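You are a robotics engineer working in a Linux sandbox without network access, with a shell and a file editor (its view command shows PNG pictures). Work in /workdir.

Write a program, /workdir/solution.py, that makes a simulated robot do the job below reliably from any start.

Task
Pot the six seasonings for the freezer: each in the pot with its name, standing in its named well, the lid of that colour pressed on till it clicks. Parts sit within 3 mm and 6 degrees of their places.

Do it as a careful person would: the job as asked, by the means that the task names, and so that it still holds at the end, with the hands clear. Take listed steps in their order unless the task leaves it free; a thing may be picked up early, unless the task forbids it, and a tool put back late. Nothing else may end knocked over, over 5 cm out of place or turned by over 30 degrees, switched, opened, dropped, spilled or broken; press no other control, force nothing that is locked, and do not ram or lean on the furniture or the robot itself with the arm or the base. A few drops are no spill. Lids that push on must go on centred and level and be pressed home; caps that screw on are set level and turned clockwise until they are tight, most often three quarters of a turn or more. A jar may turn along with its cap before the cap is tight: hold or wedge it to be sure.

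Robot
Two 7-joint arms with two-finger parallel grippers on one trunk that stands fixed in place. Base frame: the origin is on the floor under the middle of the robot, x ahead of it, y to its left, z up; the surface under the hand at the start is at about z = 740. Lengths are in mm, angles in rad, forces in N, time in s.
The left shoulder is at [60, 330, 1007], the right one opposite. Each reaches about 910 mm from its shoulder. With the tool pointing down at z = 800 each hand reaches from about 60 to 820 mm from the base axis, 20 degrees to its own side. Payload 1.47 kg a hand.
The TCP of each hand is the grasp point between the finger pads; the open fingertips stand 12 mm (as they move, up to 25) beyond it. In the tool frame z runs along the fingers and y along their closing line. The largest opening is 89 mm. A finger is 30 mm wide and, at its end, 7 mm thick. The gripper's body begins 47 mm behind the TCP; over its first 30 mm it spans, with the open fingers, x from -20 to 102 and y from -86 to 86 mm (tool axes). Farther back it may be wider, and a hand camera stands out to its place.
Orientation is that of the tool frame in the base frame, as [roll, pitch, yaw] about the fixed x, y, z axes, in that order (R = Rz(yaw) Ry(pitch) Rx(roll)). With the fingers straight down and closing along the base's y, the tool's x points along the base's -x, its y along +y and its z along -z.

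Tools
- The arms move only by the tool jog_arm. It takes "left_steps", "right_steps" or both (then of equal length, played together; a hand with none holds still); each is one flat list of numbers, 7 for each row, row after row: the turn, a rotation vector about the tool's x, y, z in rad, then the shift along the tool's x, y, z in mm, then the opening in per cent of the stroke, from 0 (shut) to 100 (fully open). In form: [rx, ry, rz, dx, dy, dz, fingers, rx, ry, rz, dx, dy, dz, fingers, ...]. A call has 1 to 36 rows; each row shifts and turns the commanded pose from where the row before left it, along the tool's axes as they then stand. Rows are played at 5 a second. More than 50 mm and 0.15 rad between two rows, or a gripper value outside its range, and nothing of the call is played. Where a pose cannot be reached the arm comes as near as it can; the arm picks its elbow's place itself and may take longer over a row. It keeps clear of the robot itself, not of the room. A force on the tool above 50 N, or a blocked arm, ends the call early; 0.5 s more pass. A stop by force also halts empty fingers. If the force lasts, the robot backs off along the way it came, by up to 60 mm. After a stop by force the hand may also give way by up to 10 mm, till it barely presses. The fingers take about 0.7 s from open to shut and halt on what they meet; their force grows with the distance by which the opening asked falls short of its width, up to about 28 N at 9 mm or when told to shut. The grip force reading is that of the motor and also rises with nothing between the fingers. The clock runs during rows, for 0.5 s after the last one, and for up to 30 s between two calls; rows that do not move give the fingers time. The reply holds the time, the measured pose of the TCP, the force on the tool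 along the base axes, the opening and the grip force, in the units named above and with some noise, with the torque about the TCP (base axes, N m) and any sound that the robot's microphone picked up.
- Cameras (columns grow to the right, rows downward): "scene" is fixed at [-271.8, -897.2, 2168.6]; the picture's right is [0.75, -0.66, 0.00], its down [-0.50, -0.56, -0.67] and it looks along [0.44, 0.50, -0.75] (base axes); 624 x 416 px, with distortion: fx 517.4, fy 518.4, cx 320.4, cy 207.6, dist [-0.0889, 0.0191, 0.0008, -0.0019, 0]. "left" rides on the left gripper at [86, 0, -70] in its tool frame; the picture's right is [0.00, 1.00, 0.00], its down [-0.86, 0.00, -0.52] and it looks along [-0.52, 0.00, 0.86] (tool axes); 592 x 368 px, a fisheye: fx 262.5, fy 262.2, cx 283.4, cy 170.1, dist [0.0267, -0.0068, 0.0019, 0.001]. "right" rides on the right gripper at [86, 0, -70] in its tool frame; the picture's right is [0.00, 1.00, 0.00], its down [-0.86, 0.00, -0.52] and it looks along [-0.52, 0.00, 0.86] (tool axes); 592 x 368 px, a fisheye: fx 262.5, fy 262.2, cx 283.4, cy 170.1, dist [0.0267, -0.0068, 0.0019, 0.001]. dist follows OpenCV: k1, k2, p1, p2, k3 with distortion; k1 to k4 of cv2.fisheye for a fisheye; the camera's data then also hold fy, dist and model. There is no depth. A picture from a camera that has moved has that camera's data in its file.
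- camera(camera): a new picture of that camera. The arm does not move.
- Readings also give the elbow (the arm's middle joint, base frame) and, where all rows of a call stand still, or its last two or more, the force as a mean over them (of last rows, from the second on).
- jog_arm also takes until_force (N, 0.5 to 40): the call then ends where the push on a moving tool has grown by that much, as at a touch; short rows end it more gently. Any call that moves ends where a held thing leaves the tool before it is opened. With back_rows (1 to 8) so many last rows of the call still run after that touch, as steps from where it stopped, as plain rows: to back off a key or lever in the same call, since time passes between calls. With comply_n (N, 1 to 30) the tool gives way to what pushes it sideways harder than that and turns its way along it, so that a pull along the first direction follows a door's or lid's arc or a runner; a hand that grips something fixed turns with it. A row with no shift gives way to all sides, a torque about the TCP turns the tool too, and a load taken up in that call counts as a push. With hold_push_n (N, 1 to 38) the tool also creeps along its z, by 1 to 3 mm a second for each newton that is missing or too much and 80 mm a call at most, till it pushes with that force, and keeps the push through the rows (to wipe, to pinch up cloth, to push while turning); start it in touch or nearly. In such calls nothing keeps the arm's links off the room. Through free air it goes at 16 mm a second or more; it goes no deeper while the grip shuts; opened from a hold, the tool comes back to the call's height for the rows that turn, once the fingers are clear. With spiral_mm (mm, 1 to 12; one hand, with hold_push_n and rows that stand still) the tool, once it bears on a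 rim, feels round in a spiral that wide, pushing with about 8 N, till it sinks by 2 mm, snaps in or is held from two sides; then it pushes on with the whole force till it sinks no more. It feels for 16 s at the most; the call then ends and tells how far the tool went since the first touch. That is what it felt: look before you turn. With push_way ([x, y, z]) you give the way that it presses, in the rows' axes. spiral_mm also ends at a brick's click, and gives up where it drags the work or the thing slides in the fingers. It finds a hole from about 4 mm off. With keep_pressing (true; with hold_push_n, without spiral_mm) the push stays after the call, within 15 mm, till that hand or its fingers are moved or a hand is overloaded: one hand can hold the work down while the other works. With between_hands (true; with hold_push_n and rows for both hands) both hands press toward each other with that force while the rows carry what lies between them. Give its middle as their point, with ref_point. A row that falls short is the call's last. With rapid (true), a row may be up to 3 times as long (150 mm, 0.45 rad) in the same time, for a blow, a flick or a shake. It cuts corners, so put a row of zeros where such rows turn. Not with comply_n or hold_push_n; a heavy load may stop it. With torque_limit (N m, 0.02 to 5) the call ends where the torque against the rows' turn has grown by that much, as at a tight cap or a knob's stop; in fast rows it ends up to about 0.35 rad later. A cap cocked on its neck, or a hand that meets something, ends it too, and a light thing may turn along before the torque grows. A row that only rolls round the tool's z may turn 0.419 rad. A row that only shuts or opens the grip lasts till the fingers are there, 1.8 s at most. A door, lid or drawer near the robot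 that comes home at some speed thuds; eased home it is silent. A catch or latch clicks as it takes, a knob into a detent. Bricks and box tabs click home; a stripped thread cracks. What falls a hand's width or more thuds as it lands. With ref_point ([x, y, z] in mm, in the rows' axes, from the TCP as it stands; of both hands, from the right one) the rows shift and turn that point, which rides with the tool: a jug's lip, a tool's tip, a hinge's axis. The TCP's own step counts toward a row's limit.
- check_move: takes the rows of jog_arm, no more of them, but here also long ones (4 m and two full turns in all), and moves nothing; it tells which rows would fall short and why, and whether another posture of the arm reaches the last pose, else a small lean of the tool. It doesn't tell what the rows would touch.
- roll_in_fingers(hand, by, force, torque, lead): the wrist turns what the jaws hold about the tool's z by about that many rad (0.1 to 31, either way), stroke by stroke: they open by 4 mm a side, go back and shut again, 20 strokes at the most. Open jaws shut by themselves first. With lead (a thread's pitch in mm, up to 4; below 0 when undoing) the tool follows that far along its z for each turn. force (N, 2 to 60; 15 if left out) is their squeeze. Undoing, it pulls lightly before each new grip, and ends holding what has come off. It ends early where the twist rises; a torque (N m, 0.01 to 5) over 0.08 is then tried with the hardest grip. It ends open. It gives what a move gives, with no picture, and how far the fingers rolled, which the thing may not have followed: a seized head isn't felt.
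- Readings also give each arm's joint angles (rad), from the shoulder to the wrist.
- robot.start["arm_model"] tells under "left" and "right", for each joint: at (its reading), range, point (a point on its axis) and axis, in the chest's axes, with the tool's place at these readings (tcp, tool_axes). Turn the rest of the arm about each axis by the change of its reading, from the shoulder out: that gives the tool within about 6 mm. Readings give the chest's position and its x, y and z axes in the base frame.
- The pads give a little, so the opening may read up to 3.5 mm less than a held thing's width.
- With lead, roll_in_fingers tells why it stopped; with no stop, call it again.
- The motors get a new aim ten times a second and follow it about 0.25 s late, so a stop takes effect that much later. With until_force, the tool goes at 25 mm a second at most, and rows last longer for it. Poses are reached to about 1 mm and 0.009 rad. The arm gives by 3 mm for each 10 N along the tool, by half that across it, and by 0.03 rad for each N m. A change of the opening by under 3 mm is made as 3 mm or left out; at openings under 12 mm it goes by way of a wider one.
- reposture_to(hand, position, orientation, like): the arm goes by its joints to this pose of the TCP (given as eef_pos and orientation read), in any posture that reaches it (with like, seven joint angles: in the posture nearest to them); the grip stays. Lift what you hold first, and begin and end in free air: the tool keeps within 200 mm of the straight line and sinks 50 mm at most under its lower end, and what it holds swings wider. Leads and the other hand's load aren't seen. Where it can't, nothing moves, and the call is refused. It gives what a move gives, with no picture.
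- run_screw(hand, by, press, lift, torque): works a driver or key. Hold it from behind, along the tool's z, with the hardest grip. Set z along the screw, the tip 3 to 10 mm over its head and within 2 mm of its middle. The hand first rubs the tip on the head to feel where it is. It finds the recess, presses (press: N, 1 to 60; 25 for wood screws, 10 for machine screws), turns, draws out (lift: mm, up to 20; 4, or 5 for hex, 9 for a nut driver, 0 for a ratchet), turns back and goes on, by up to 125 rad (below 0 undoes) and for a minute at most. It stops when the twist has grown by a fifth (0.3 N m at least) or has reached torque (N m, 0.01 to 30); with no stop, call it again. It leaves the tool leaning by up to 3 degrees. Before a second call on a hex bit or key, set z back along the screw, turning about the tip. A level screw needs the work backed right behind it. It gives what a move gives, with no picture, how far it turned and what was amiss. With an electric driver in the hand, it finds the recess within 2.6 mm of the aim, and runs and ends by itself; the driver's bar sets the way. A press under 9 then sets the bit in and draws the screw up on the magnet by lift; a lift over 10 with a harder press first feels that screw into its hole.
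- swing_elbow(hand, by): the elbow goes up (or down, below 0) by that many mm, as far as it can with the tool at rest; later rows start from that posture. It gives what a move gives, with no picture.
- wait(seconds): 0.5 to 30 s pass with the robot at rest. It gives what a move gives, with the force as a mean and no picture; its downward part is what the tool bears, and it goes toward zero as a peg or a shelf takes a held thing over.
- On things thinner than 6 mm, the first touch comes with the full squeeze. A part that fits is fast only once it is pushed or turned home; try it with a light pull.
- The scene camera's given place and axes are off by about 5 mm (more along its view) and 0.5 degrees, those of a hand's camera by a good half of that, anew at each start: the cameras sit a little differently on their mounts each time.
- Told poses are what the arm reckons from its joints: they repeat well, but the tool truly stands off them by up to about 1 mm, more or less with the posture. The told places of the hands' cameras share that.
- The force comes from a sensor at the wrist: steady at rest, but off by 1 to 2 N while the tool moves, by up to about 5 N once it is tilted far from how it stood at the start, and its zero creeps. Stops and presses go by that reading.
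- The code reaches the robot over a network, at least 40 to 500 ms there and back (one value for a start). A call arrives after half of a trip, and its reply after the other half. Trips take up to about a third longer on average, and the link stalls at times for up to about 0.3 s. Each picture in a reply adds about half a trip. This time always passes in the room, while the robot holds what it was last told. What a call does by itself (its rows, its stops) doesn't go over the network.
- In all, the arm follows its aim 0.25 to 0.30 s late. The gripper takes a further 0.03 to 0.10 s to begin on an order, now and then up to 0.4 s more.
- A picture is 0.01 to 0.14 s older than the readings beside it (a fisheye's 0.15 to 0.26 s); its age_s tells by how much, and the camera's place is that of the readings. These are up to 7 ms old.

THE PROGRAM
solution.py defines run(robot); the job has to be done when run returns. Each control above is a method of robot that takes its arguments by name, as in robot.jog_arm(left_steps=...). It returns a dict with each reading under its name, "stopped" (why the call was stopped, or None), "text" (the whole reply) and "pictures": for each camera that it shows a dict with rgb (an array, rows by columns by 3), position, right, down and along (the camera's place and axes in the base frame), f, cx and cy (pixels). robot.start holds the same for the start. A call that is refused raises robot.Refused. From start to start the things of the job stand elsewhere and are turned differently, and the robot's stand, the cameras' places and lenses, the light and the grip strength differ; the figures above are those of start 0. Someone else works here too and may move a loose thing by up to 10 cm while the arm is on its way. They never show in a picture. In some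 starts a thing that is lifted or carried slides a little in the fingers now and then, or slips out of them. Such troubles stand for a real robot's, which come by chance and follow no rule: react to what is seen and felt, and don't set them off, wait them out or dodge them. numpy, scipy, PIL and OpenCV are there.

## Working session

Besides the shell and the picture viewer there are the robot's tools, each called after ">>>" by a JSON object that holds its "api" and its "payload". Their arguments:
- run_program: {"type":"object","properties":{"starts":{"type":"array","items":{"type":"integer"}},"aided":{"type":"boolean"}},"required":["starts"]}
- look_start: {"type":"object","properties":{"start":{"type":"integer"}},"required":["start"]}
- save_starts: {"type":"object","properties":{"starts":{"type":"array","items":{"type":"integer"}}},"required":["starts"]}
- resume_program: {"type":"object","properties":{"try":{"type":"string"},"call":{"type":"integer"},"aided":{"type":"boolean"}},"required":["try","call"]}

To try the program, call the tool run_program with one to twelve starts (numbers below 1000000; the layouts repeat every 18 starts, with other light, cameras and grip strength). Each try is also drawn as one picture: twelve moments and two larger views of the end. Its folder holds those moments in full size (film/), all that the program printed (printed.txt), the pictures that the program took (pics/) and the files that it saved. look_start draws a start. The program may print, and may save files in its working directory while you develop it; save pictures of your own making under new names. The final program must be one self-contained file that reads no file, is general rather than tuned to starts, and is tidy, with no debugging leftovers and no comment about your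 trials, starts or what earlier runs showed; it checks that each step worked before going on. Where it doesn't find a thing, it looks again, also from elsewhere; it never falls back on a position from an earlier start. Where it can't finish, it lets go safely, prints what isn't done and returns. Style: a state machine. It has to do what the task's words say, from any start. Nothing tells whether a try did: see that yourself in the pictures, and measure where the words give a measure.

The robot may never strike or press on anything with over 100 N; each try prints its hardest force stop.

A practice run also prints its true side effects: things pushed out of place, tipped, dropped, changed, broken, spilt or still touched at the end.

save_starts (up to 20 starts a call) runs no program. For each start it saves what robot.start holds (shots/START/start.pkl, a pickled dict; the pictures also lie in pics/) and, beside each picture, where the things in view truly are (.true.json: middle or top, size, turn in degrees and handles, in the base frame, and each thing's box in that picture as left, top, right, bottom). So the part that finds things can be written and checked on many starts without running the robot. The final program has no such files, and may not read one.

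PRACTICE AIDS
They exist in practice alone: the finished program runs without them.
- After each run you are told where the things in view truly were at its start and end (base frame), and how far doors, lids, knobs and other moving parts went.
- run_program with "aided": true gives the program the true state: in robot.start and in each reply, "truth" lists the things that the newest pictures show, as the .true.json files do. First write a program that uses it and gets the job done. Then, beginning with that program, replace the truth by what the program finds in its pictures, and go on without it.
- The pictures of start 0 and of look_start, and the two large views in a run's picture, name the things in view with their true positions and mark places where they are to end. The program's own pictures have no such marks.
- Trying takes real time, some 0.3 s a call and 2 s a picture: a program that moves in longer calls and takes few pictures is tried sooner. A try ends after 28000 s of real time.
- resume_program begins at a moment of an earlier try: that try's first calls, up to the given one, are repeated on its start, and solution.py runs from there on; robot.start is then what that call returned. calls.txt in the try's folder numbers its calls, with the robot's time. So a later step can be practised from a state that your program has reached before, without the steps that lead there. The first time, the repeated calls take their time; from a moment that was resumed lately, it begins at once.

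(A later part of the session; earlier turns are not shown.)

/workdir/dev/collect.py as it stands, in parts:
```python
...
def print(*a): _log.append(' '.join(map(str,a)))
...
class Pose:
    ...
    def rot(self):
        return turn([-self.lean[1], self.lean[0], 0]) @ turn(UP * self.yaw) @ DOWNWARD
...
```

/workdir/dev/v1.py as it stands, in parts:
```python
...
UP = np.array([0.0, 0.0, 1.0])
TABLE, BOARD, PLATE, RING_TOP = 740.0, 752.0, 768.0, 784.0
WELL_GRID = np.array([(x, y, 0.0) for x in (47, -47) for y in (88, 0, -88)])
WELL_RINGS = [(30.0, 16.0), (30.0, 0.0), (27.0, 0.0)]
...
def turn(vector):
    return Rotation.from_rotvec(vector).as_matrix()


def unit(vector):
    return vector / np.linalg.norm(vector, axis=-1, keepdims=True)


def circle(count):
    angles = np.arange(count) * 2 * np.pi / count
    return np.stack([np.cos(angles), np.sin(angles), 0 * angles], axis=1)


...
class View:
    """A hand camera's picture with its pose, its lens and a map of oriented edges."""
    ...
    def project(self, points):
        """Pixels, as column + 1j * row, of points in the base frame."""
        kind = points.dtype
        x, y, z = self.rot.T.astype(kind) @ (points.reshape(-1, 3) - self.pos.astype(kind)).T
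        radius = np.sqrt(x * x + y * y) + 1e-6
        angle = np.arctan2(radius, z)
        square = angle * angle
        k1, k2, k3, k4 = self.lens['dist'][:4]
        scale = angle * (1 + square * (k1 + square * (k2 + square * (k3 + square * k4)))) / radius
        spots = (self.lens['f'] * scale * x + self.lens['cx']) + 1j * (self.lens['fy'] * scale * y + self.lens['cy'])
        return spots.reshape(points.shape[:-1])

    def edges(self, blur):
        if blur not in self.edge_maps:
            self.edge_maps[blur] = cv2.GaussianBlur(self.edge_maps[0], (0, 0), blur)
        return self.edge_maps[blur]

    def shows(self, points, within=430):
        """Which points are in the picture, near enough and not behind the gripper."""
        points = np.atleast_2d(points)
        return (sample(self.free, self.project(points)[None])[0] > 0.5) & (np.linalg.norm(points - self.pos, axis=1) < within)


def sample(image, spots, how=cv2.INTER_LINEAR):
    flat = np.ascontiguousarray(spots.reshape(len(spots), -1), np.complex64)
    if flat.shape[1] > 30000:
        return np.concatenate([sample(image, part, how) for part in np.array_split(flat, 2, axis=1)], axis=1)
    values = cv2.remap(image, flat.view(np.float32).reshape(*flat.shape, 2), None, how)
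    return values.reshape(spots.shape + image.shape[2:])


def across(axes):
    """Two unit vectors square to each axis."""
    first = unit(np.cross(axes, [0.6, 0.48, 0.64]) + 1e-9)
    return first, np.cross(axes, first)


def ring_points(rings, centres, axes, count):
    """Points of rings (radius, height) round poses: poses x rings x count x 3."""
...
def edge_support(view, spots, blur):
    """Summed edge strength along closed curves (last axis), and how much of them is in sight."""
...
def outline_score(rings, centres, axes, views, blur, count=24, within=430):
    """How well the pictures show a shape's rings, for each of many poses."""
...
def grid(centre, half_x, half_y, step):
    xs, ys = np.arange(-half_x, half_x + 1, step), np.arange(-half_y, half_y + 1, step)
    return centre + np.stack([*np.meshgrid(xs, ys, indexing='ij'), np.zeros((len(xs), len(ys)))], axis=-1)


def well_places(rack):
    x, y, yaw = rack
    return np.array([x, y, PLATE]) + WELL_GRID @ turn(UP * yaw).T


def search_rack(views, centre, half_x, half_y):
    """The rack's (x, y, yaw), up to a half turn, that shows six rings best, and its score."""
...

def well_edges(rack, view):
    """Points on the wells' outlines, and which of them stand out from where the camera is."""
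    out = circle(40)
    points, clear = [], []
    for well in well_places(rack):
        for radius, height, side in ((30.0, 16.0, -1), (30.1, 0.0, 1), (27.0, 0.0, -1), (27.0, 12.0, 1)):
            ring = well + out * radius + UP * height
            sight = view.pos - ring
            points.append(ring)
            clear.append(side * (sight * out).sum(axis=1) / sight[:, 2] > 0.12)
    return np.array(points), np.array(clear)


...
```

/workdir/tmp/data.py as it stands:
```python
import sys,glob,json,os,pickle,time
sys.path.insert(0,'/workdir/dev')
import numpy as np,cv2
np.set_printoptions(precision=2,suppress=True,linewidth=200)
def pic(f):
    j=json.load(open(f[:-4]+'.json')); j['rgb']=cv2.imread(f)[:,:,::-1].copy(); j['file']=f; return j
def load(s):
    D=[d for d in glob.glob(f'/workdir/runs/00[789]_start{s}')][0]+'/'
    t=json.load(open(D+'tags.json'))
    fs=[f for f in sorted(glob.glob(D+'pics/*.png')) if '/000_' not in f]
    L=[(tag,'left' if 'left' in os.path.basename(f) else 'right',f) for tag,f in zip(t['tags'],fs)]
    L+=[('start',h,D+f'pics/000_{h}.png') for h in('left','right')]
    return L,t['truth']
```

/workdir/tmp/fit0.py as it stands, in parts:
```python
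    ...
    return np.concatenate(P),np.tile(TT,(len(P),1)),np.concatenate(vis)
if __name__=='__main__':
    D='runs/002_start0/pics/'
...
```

```bash
cd /workdir; python - <<'E'
s=open('dev/v1.py').read()
i=s.index('def well_edges')
s=s[:i]+'''def climb(score, start, spread, blurs, crowd=64):
    """Maximise score(trials, blur) by an evolution strategy, from blurred to sharp pictures."""
    random = np.random.default_rng(0)
    mean, shape = np.array(start, float), np.diag(np.square(spread))
    weights = np.log(crowd // 5 + 0.5) - np.log(np.arange(1, crowd // 5 + 1))
    weights /= weights.sum()
    for blur in blurs:
        steps = random.standard_normal((crowd // 2, len(mean))) @ np.linalg.cholesky(shape).T
        steps = np.concatenate([steps, -steps])
        best = steps[np.argsort(-score(mean + steps, blur))[:len(weights)]]
        mean = mean + weights @ best
        shape = 0.5 * shape + 0.5 * (best.T * weights) @ best
    return mean, float(score(mean[None], blurs[-1])[0])


def fit_rack(rack, views, mount_spread):
    """Fit the rack's pose, and the camera's error of place and turn, to the wells' rings."""
    rings = ring_points(WELL_RINGS, WELL_GRID, np.tile(UP, (len(WELL_GRID), 1)), 20).reshape(-1, 3)

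    def score(trials, blur):
        points = rings @ turn(trials[:, 2:3] * UP).transpose(0, 2, 1) + np.insert(trials[:, :2], 2, PLATE, axis=1)[:, None]
        total = seen = 0
        for view in views:
            local = ((points - view.pos) @ view.rot - trials[:, None, 3:6]) @ turn(trials[:, 6:])
            spots = view.project((local @ view.rot.T + view.pos).astype(np.float32))
            strength, sight = edge_support(view, spots.reshape(len(trials), -1, 20), blur)
            total, seen = total + strength.mean(axis=1), seen + sight.mean(axis=1)
        return total / (seen + 0.1) - PRIOR * np.square(trials[:, 3:] / mount_spread).sum(axis=1)

    best, fit = climb(score, [*rack, 0, 0, 0, 0, 0, 0], [5, 5, 0.02, *mount_spread], [3] * 8 + [1.5] * 8 + [0] * 24, 100)
    return best[:3], best[3:], fit
PRIOR=0.001
'''
open('dev/v1.py','w').write(s)
E
cat > tmp/t_rack.py <<'E'
from data import *
from v1 import *
out={}
for s in range(18):
    L,T=load(s); t0=time.time()
    vs=[View(pic(f),np.zeros(6),88.7) for t,h,f in L if t=='start']
    rack,sc=search_rack(vs,np.array([480,0]),260,320); t1=time.time()
    tr=T['cold rack']; line=f"{s} true {tr['centre'][:2]} {tr['yaw']+90}"
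    for h in('left','right'):
        vs=[View(pic(f),np.zeros(6),88.7) for t,hh,f in L if hh==h and t in('rack','survey')]
        vs=[v for v in vs if v.shows(well_places(rack),330).sum()>=3]
        t1=time.time(); r,m,e=fit_rack(rack,vs,np.array([2.5,2.5,5,.004,.004,.004]))
        line+=f'| {(r[:2]-tr["centre"][:2]).round(1)} {round(np.degrees(r[2]),2)} {m[:3].round(1)} {(m[3:]*1000).round()} {e:.2f} {time.time()-t1:.1f}'; out[s,h]=(r,m)
    print(line)
pickle.dump(out,open('cal.pkl','wb'))
M=np.array([m for r,m in out.values()]); print(M.mean(0)*[1,1,1,1e3,1e3,1e3],M.std(0)*[1,1,1,1e3,1e3,1e3])
E
cd tmp; python t_rack.py
```

```text
0 true [486.0, 43.0] 2.0| [4.9 1.1] 1.96 [ 3.4  0.2 -2. ] [-6.  5.  2.] 0.87 1.1| [ 4.5 -0.1] 1.85 [-0.5 -4.   0.6] [-7. -2. -1.] 0.87 1.0
1 true [492.0, -78.0] 2.0| [5.4 0.4] 2.22 [-0.7  2.3  2.8] [-3.  7. -4.] 0.84 1.0| [ 4.1 -0.5] 2.36 [ 1.9  1.  -0.4] [-6.  2. -3.] 0.84 1.2
2 true [468.0, -47.0] 187.0| [-4.8 -0.3] 7.29 [ 1.9 -1.1 -1.7] [ 2.  6. -1.] 0.87 1.2| [-5.  -2.2] 7.2 [ 2.3 -0.3 -7.7] [-3.  3.  1.] 0.88 1.1
3 true [403.0, 29.0] 4.0| [5.6 0.8] 3.74 [-0.9 -2.   4.7] [-1. -2. -1.] 0.88 1.2| [5.1 1.9] 3.97 [0.2 0.2 0.8] [-3.  2.  0.] 0.81 1.2
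4 true [438.0, -72.0] 1.0| [ 5.9 -0. ] 0.69 [ 3.2 -4.   5.6] [-1. -5.  4.] 0.89 1.2| [5.5 1.1] 1.02 [ 0.2 -2.  -2.3] [-4.  2. -3.] 0.88 1.2
5 true [494.0, 128.0] 1.0| [4.8 0.7] 0.97 [ 4.7 -0.3  0.4] [-6.  5.  8.] 0.87 1.0| [3.6 0.3] 1.33 [-0.6  2.5  5.3] [-3.  2.  1.] 0.92 1.1
6 true [473.0, 50.0] 0.0| [4.1 0.8] 0.1 [ 4.6 -1.2  4.9] [-1. -1.  1.] 0.87 1.1| [ 4.6 -0.5] 0.12 [ 1.6  1.  -4.3] [-3. -1. -3.] 0.88 1.0
7 true [513.0, -4.0] 2.0| [ 4.4 -0.2] 2.39 [4.6 2.5 5.5] [-5.  6. -3.] 0.87 1.1| [4.  0.4] 2.53 [ 1.5  1.9 -5.9] [-6.  2.  1.] 0.88 1.0
8 true [530.0, 7.0] 0.0| [ 4.5 -0.7] 0.8 [ 0.4 -3.6  2.1] [-1.  2. -1.] 0.86 1.2| [5.4 0.3] 0.97 [-1.4  0.8  3.5] [-3. -5. -5.] 0.88 1.0
9 true [399.0, 91.0] -2.0| [ 4.6 -0.6] -1.73 [-2.3  3.8 -2.2] [-3.  2. -5.] 0.86 1.1| [ 4.2 -0.5] -1.49 [-1.8  0.4  2.6] [-3.  0. -6.] 0.85 1.0
10 true [540.0, 91.0] -1.0| [4.6 0.7] -1.06 [0.4 0.2 3.7] [-0. -2. -0.] 0.87 1.2| [ 3.4 -0.1] -0.41 [ 1.  -0.4 -8.5] [-5.  3. -5.] 0.90 1.2
11 true [486.0, 78.0] 2.0| [3.8 1.9] 1.36 [ 2.4 -1.2 -2.4] [-4.  1.  2.] 0.87 1.2| [4.1 0. ] 1.34 [ 1.6 -1.  -3.4] [-4. -0. -7.] 0.88 1.2
12 true [526.0, 45.0] -3.0| [ 5.4 -0.2] -2.6 [ 0.2  0.4 -6.8] [-4. -4. -4.] 0.88 1.2| [4.6 0.5] -2.37 [-0.2  1.3  0.7] [-6.  1. -3.] 0.86 1.1
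13 true [479.0, 21.0] 0.0| [ 5.6 -0.5] 0.73 [-3.   0.5 -0.5] [-3. -2.  1.] 0.87 0.8| [6.4 0.4] -0.1 [ 0.8  0.7 -0.8] [-2. -5. 12.] 0.87 0.9
14 true [482.0, 33.0] 1.0| [3.8 1.1] 0.73 [ 0.8  0.5 -1.1] [-5. -1.  1.] 0.88 1.0| [ 5.1 -0.3] 0.9 [3.6 0.4 2.1] [-4.  2.  1.] 0.86 0.8
15 true [432.0, 80.0] 0.0| [3.9 0.6] 0.36 [0.6 3.8 4.4] [-4. -1. -4.] 0.88 0.9| [ 4.8 -0. ] 0.61 [-0.6  1.3 -4.2] [-4.  1. -2.] 0.88 0.8
16 true [431.0, -93.0] 0.0| [5.  0.9] 0.27 [2.7 2.  8.4] [-6.  1. -1.] 0.86 1.1| [4.1 0.4] 0.42 [ 3.2 -1.3 -2. ] [-4.  1.  3.] 0.88 0.8
17 true [474.0, 87.0] -1.0| [5.1 0. ] -0.61 [ 0.3 -0.3 -0.2] [-6. -2. -1.] 0.87 1.0| [ 4.4 -0.9] -0.45 [0.3 1.5 1.8] [-6. -0. -4.] 0.90 1.3
[ 1.01  0.18  0.11 -3.69  0.62 -0.88] [1.91 1.85 3.98 2.04 3.03 3.73]
```

```bash
cd /workdir; python - <<'E'
s=open('dev/v1.py').read()
s=s.replace("spots = (self.lens['f'] * scale * x + self.lens['cx']) + 1j * (self.lens['fy'] * scale * y + self.lens['cy'])","spots = (self.lens['f'] * scale * x + self.lens['cx'] - 0.5) + 1j * (self.lens['fy'] * scale * y + self.lens['cy'] - 0.5)")
open('dev/v1.py','w').write(s)
E
cd tmp; python t_rack.py | tail -1
cat > t_ortho.py <<'E'
from data import *
from v1 import *
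cal=pickle.load(open('cal.pkl','rb'))
def views(s,tags,hand=None):
    L,T=load(s); return [View(pic(f),cal[s,h][1],88.7) for t,h,f in L if t in tags and hand in(None,h)],T
def ortho(vs,c,z,step=1.5):
    G=grid(np.array([c[0],c[1],z]),300,620,step)[::-1,::-1]
    S=[];W=[]
    for v in vs:
        p=v.project(G); w=sample(v.free,p)*(np.linalg.norm(G-v.pos,axis=-1)<430); im=sample(v.rgb,p); im[w<.9]=np.nan; S.append(im)
    return np.nan_to_num(np.nanmedian(S,0)),(~np.isnan(np.array(S)[...,0])).sum(0)
if __name__=='__main__':
    import warnings; warnings.simplefilter('ignore')
    out=[]
    for s in map(int,sys.argv[1:]):
        vs,T=views(s,('rack','survey')); im,n=ortho(vs,cal[s,'left'][0][:2]+[35,0],752); im=im[...,::-1].astype(np.uint8).copy(); cv2.putText(im,str(s),(5,20),0,.7,(0,255,255),2); out.append(im)
    out.append(cv2.applyColorMap((n*25).clip(0,255).astype(np.uint8),cv2.COLORMAP_JET))
    while len(out)%2: out.append(0*out[0])
    cv2.imwrite('a.png',np.vstack([np.hstack(out[i:i+2]) for i in range(0,len(out),2)]))
E
python t_ortho.py 0 2 7 11 16
```

```text
[ 0.78 -0.05  0.12 -2.74 -0.32 -1.1 ] [1.89 1.85 3.98 2.1  3.02 3.73]
```

View /workdir/tmp/a.png

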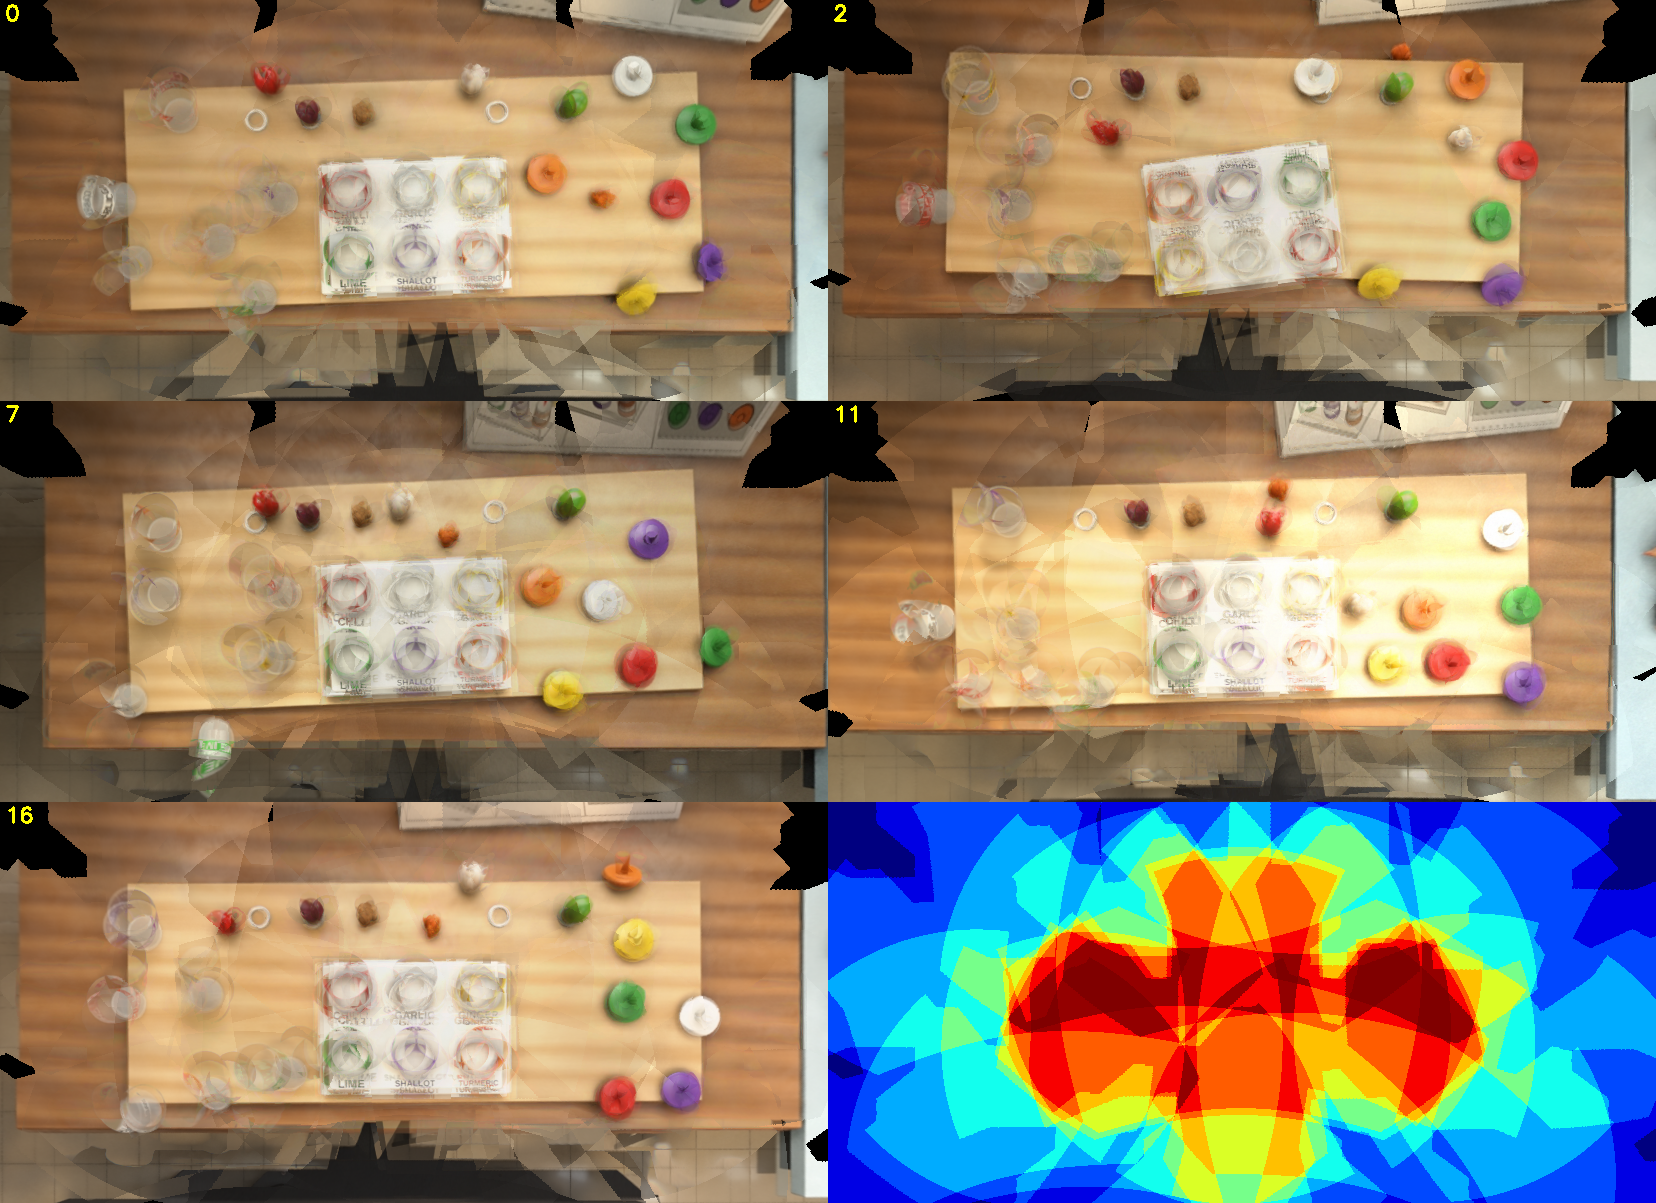

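```bash
cd /workdir/tmp; sed -i 's/^    out.append(cv2.applyColorMap.*$//' t_ortho.py; python t_ortho.py 1 3 4 5 6 8 9 10; cp a.png b.png;  python t_ortho.py 12 13 14 15 17
```

```text
(no output)
```

View /workdir/tmp/b.png

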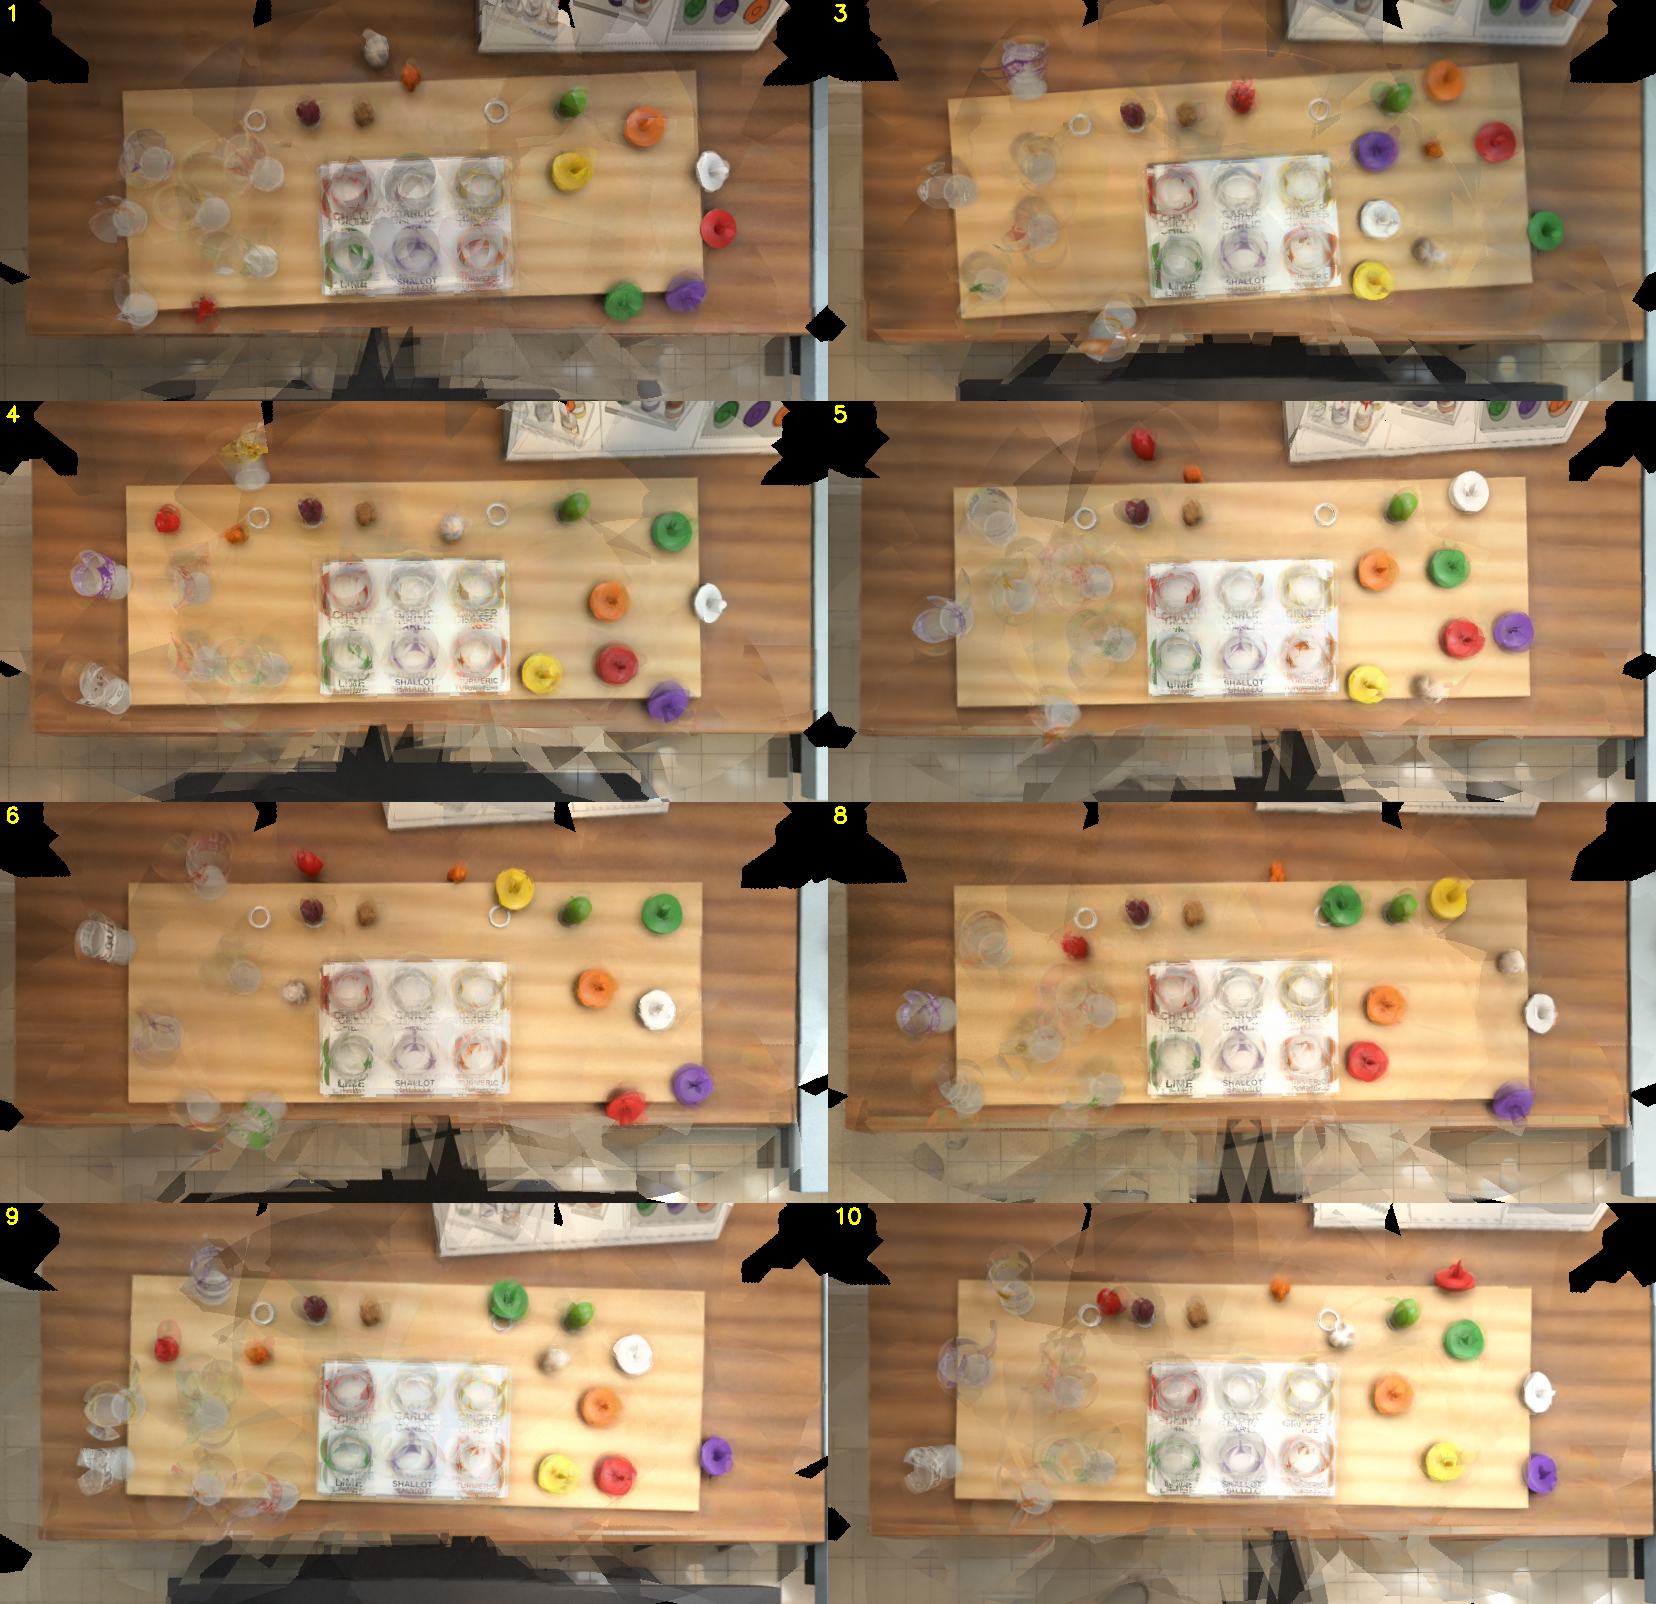

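View /workdir/tmp/a.png

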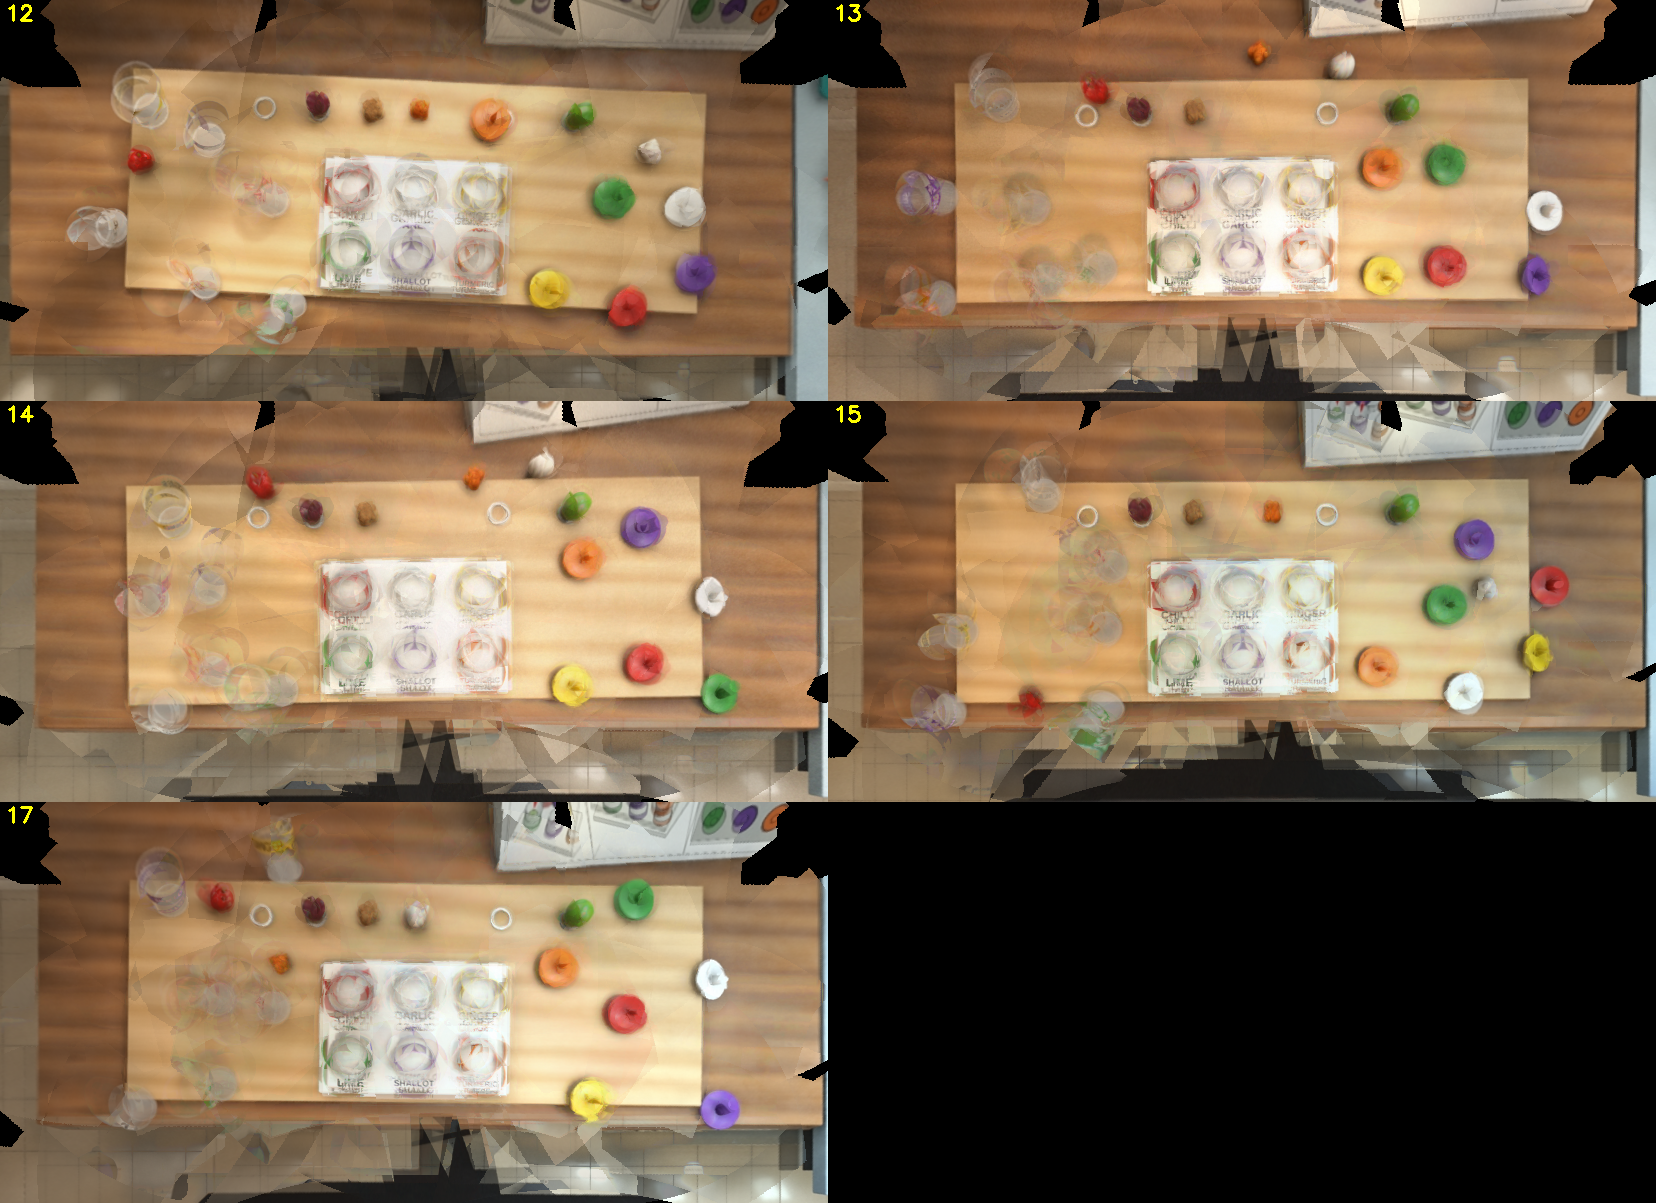

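```bash
cd /workdir; cat > dev/v2.py <<'E'


def tilted(degrees, count):
    """Axes that lean from upright by an angle, all round."""
    angle = np.radians(degrees)
    return circle(count) * np.sin(angle) + UP * np.cos(angle)


class Shape:
    """A thing that is round about its axis: the rings that show as edges, and its outline."""

    def __init__(self, rings, outline, stances):
        self.rings, self.outline = rings, np.array(outline)
        self.stances = [(axis, ground + self.depth(axis)) for ground, axes in stances for axis in axes]

    def depth(self, axes):
        """How far the lowest point lies under the middle."""
        cos = np.asarray(axes)[..., 2, None]
        return (self.outline[:, 0] * np.sqrt(np.maximum(1 - cos ** 2, 0)) - self.outline[:, 1] * cos).max(axis=-1)

    def fit(self, views, centre, axis, spread=(3, 3, 2, 0.1, 0.1), blurs=(1.5,) * 6 + (0,) * 14, count=24):
        """The pose near a guess that the pictures show best: middle, axis and score."""
        sideways = np.array(across(axis))
        views = [view for view in views if view.shows(centre + 20 * circle(4)).any()]

        def score(trials, blur):
            return outline_score(self.rings, trials[:, :3], unit(axis + trials[:, 3:] @ sideways), views, blur, count, None)

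        best, fit = climb(score, [*centre, 0, 0], spread, blurs)
        return best[:3], unit(axis + best[3:] @ sideways), fit

    def candidates(self, views, spots, most, blur=2.5, apart=18):
        """The likeliest poses of the shape resting at any of the spots."""
        scores = np.array([outline_score(self.rings, spots * [1, 1, 0] + UP * height, axis, views, blur, 12)
                           for axis, height in self.stances])
        stance, scores = scores.argmax(axis=0), scores.max(axis=0)
        found = []
        while len(found) < most and scores.max(initial=0) > 0:
            best = scores.argmax()
            axis, height = self.stances[stance[best]]
            found.append((np.array([*spots[best, :2], height]), axis, scores[best]))
            scores[np.linalg.norm(spots - spots[best], axis=1) < apart] = 0
        return found


POT = Shape(POT_RINGS, [(25, -25), (28, 25)],
            [(BOARD, [UP]), (TABLE, [UP, *tilted(15, 6), *tilted(29, 12), *tilted(93, 12)])])
LID = Shape(LID_RINGS, [(25, -7), (29, -1), (10, 21)],
            [(BOARD, [UP]), (TABLE, [UP, *tilted(17, 6), *tilted(33, 12)])])


def busy_spots(views, spots, least=0.2):
    """The spots round which the pictures show enough edges for something to lie there."""
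    total = seen = 0
    for view in views:
        if 'busy' not in view.edge_maps:
            sharp = view.edges(0)
            view.edge_maps['busy'] = cv2.GaussianBlur(np.dstack([np.hypot(sharp[..., 0], sharp[..., 1]), view.free]), (0, 0), 14)
        found = sample(view.edge_maps['busy'], view.project(spots)[None])[0] * view.shows(spots)[:, None]
        total, seen = total + found[:, 0], seen + found[:, 1]
    return total / (seen + 0.2)
E
cat > tmp/lib.py <<'E'
from data import *
import warnings
exec(''.join(open(f).read() for f in sorted(glob.glob('/workdir/dev/v[0-9].py'))))
cal=pickle.load(open('/workdir/tmp/cal.pkl','rb'))
def views(s,tags,hand=None):
    L,T=load(s); return [View(pic(f),cal[s,h][1],88.7) for t,h,f in L if t in tags and hand in(None,h)],T
E
cat > tmp/t_busy.py <<'E'
from lib import *
out=[]
for s in (0,7,11,16,4,15):
    vs,T=views(s,('rack','survey')); c=cal[s,'left'][0]
    G=grid(np.array([c[0]+35,c[1],772]),260,560,4)[::-1,::-1]
    b=busy_spots(vs,G.reshape(-1,3)).reshape(G.shape[:2])
    im=cv2.resize(cv2.applyColorMap((b*600).clip(0,255).astype(np.uint8),cv2.COLORMAP_INFERNO),None,fx=2.5,fy=2.5)
    vals=[]
    for n,t in T.items():
        i,j=(G[0,0,:2]-t['centre'][:2])/4; cv2.circle(im,(int(j*2.5),int(i*2.5)),2,(0,255,0),-1); vals.append(b[int(i+.5),int(j+.5)])
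    print(s,np.sort(vals),[(q,round((b>q).mean(),2)) for q in(.12,.15,.2)]); out.append(im)
cv2.imwrite('a.png',np.vstack([np.hstack(out[i:i+2]) for i in range(0,len(out),2)]))
E
cd tmp; python t_busy.py
```

```text
0 [0.49 0.52 0.53 0.53 0.53 0.53 0.53 0.54 0.54 0.55 0.56 0.56 0.57 0.58 0.59 0.61] [(0.12, np.float64(0.99)), (0.15, np.float64(0.99)), (0.2, np.float64(0.98))]
7 [0.46 0.47 0.51 0.53 0.54 0.54 0.55 0.55 0.55 0.56 0.56 0.56 0.56 0.57 0.6  0.6 ] [(0.12, np.float64(0.98)), (0.15, np.float64(0.98)), (0.2, np.float64(0.98))]
11 [0.52 0.54 0.54 0.55 0.55 0.55 0.56 0.57 0.57 0.57 0.58 0.58 0.59 0.61 0.61 0.67] [(0.12, np.float64(0.99)), (0.15, np.float64(0.99)), (0.2, np.float64(0.99))]
16 [0.49 0.52 0.53 0.53 0.53 0.53 0.53 0.54 0.54 0.55 0.56 0.57 0.58 0.59 0.59 0.62] [(0.12, np.float64(0.99)), (0.15, np.float64(0.99)), (0.2, np.float64(0.99))]
4 [0.51 0.52 0.52 0.54 0.54 0.55 0.55 0.56 0.56 0.57 0.58 0.58 0.59 0.59 0.6  0.62] [(0.12, np.float64(0.99)), (0.15, np.float64(0.99)), (0.2, np.float64(0.99))]
15 [0.48 0.52 0.52 0.53 0.54 0.54 0.55 0.55 0.55 0.56 0.57 0.57 0.58 0.59 0.59 0.62] [(0.12, np.float64(0.99)), (0.15, np.float64(0.99)), (0.2, np.float64(0.99))]
```

View /workdir/tmp/a.png

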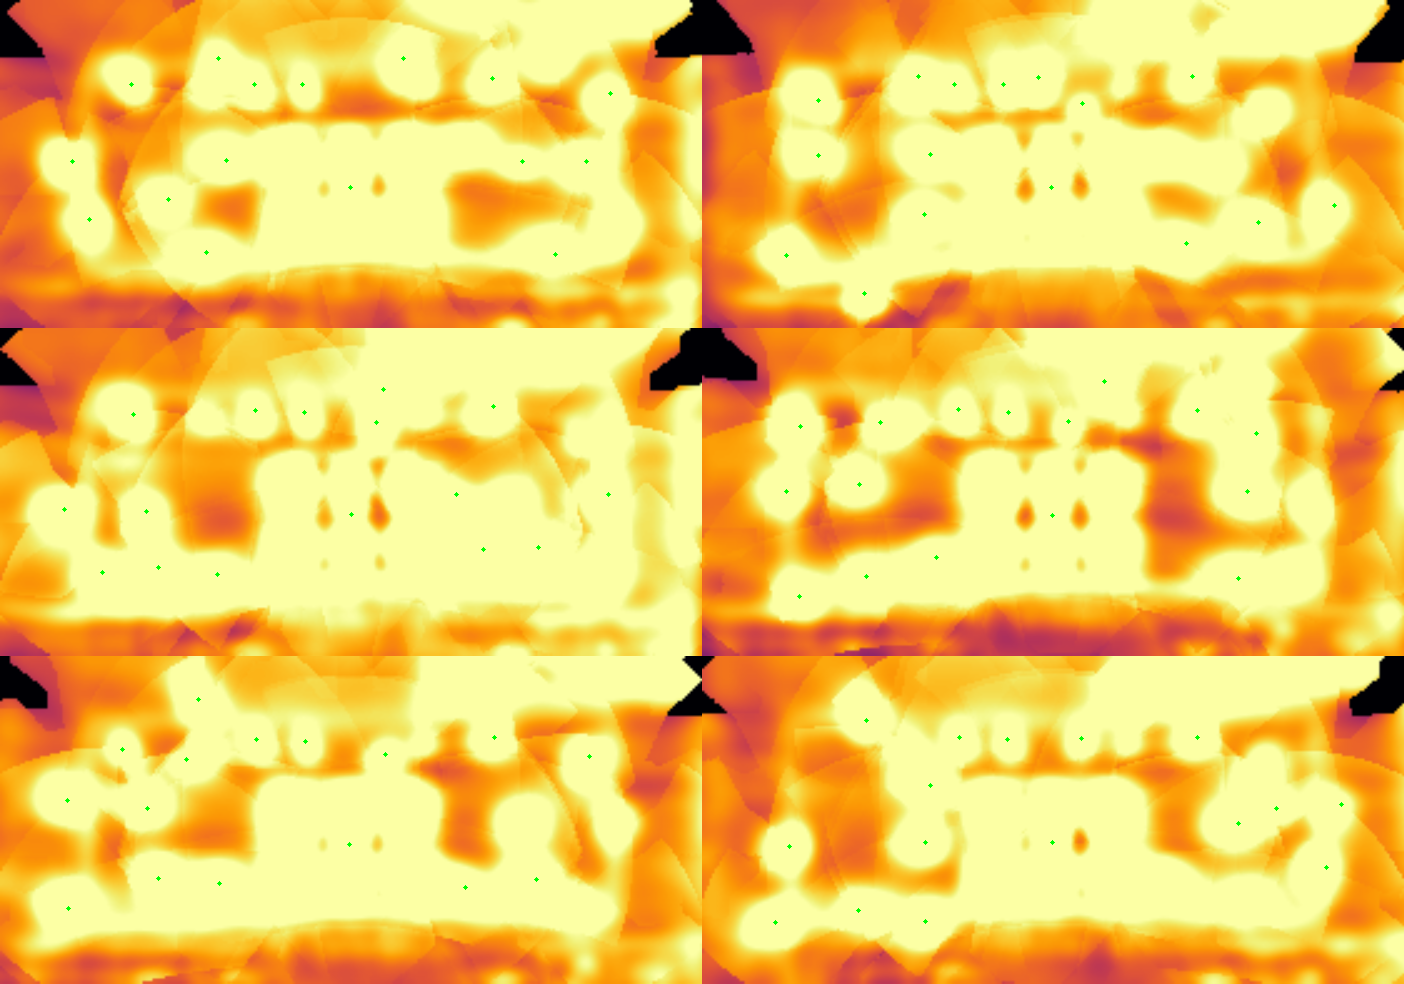

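```bash
cd /workdir/tmp; cat > t_edge.py <<'E'
from lib import *
out=[]
for s,k in((3,5),(11,4),(8,7),(15,3)):
    L,T=load(s); p=pic(L[k][2]); rgb=p['rgb'].astype(np.float32); row=[p['rgb'][...,::-1]]
    for wl,wc in((1,1),(0.6,2.0)):
        M=np.array([[1,1,1]/np.sqrt(3)*wl,[1,0,-1]/np.sqrt(2)*wc,[1,-2,1]/np.sqrt(6)*wc],np.float32)
        im=cv2.GaussianBlur(rgb@M.T,(0,0),0.6)
        g=(cv2.Scharr(im,cv2.CV_32F,1,0)+1j*cv2.Scharr(im,cv2.CV_32F,0,1))/32
        Z=(g*g).sum(2); st=np.sqrt(np.abs(Z)); print(s,wl,np.percentile(st,[25,50,75,90]))
        st=st*st*st/(st*st+25); st=st/(cv2.GaussianBlur(st,(0,0),2)+5)
        row.append(cv2.cvtColor((st*170).clip(0,255).astype(np.uint8),cv2.COLOR_GRAY2BGR))
    out.append(np.hstack(row)[:300])
cv2.imwrite('a.png',np.vstack(out))
E
python t_edge.py
```

```text
3 1 [ 0.72  1.58  4.27 11.28]
3 0.6 [0.63 1.22 3.3  9.04]
11 1 [ 0.87  1.88  3.94 10.73]
11 0.6 [0.74 1.53 3.12 8.96]
8 1 [ 1.87  3.2   5.64 13.84]
8 0.6 [ 1.68  2.5   4.31 11.45]
15 1 [ 1.11  2.45  6.28 19.42]
15 0.6 [ 0.94  1.9   5.1  15.8 ]
```

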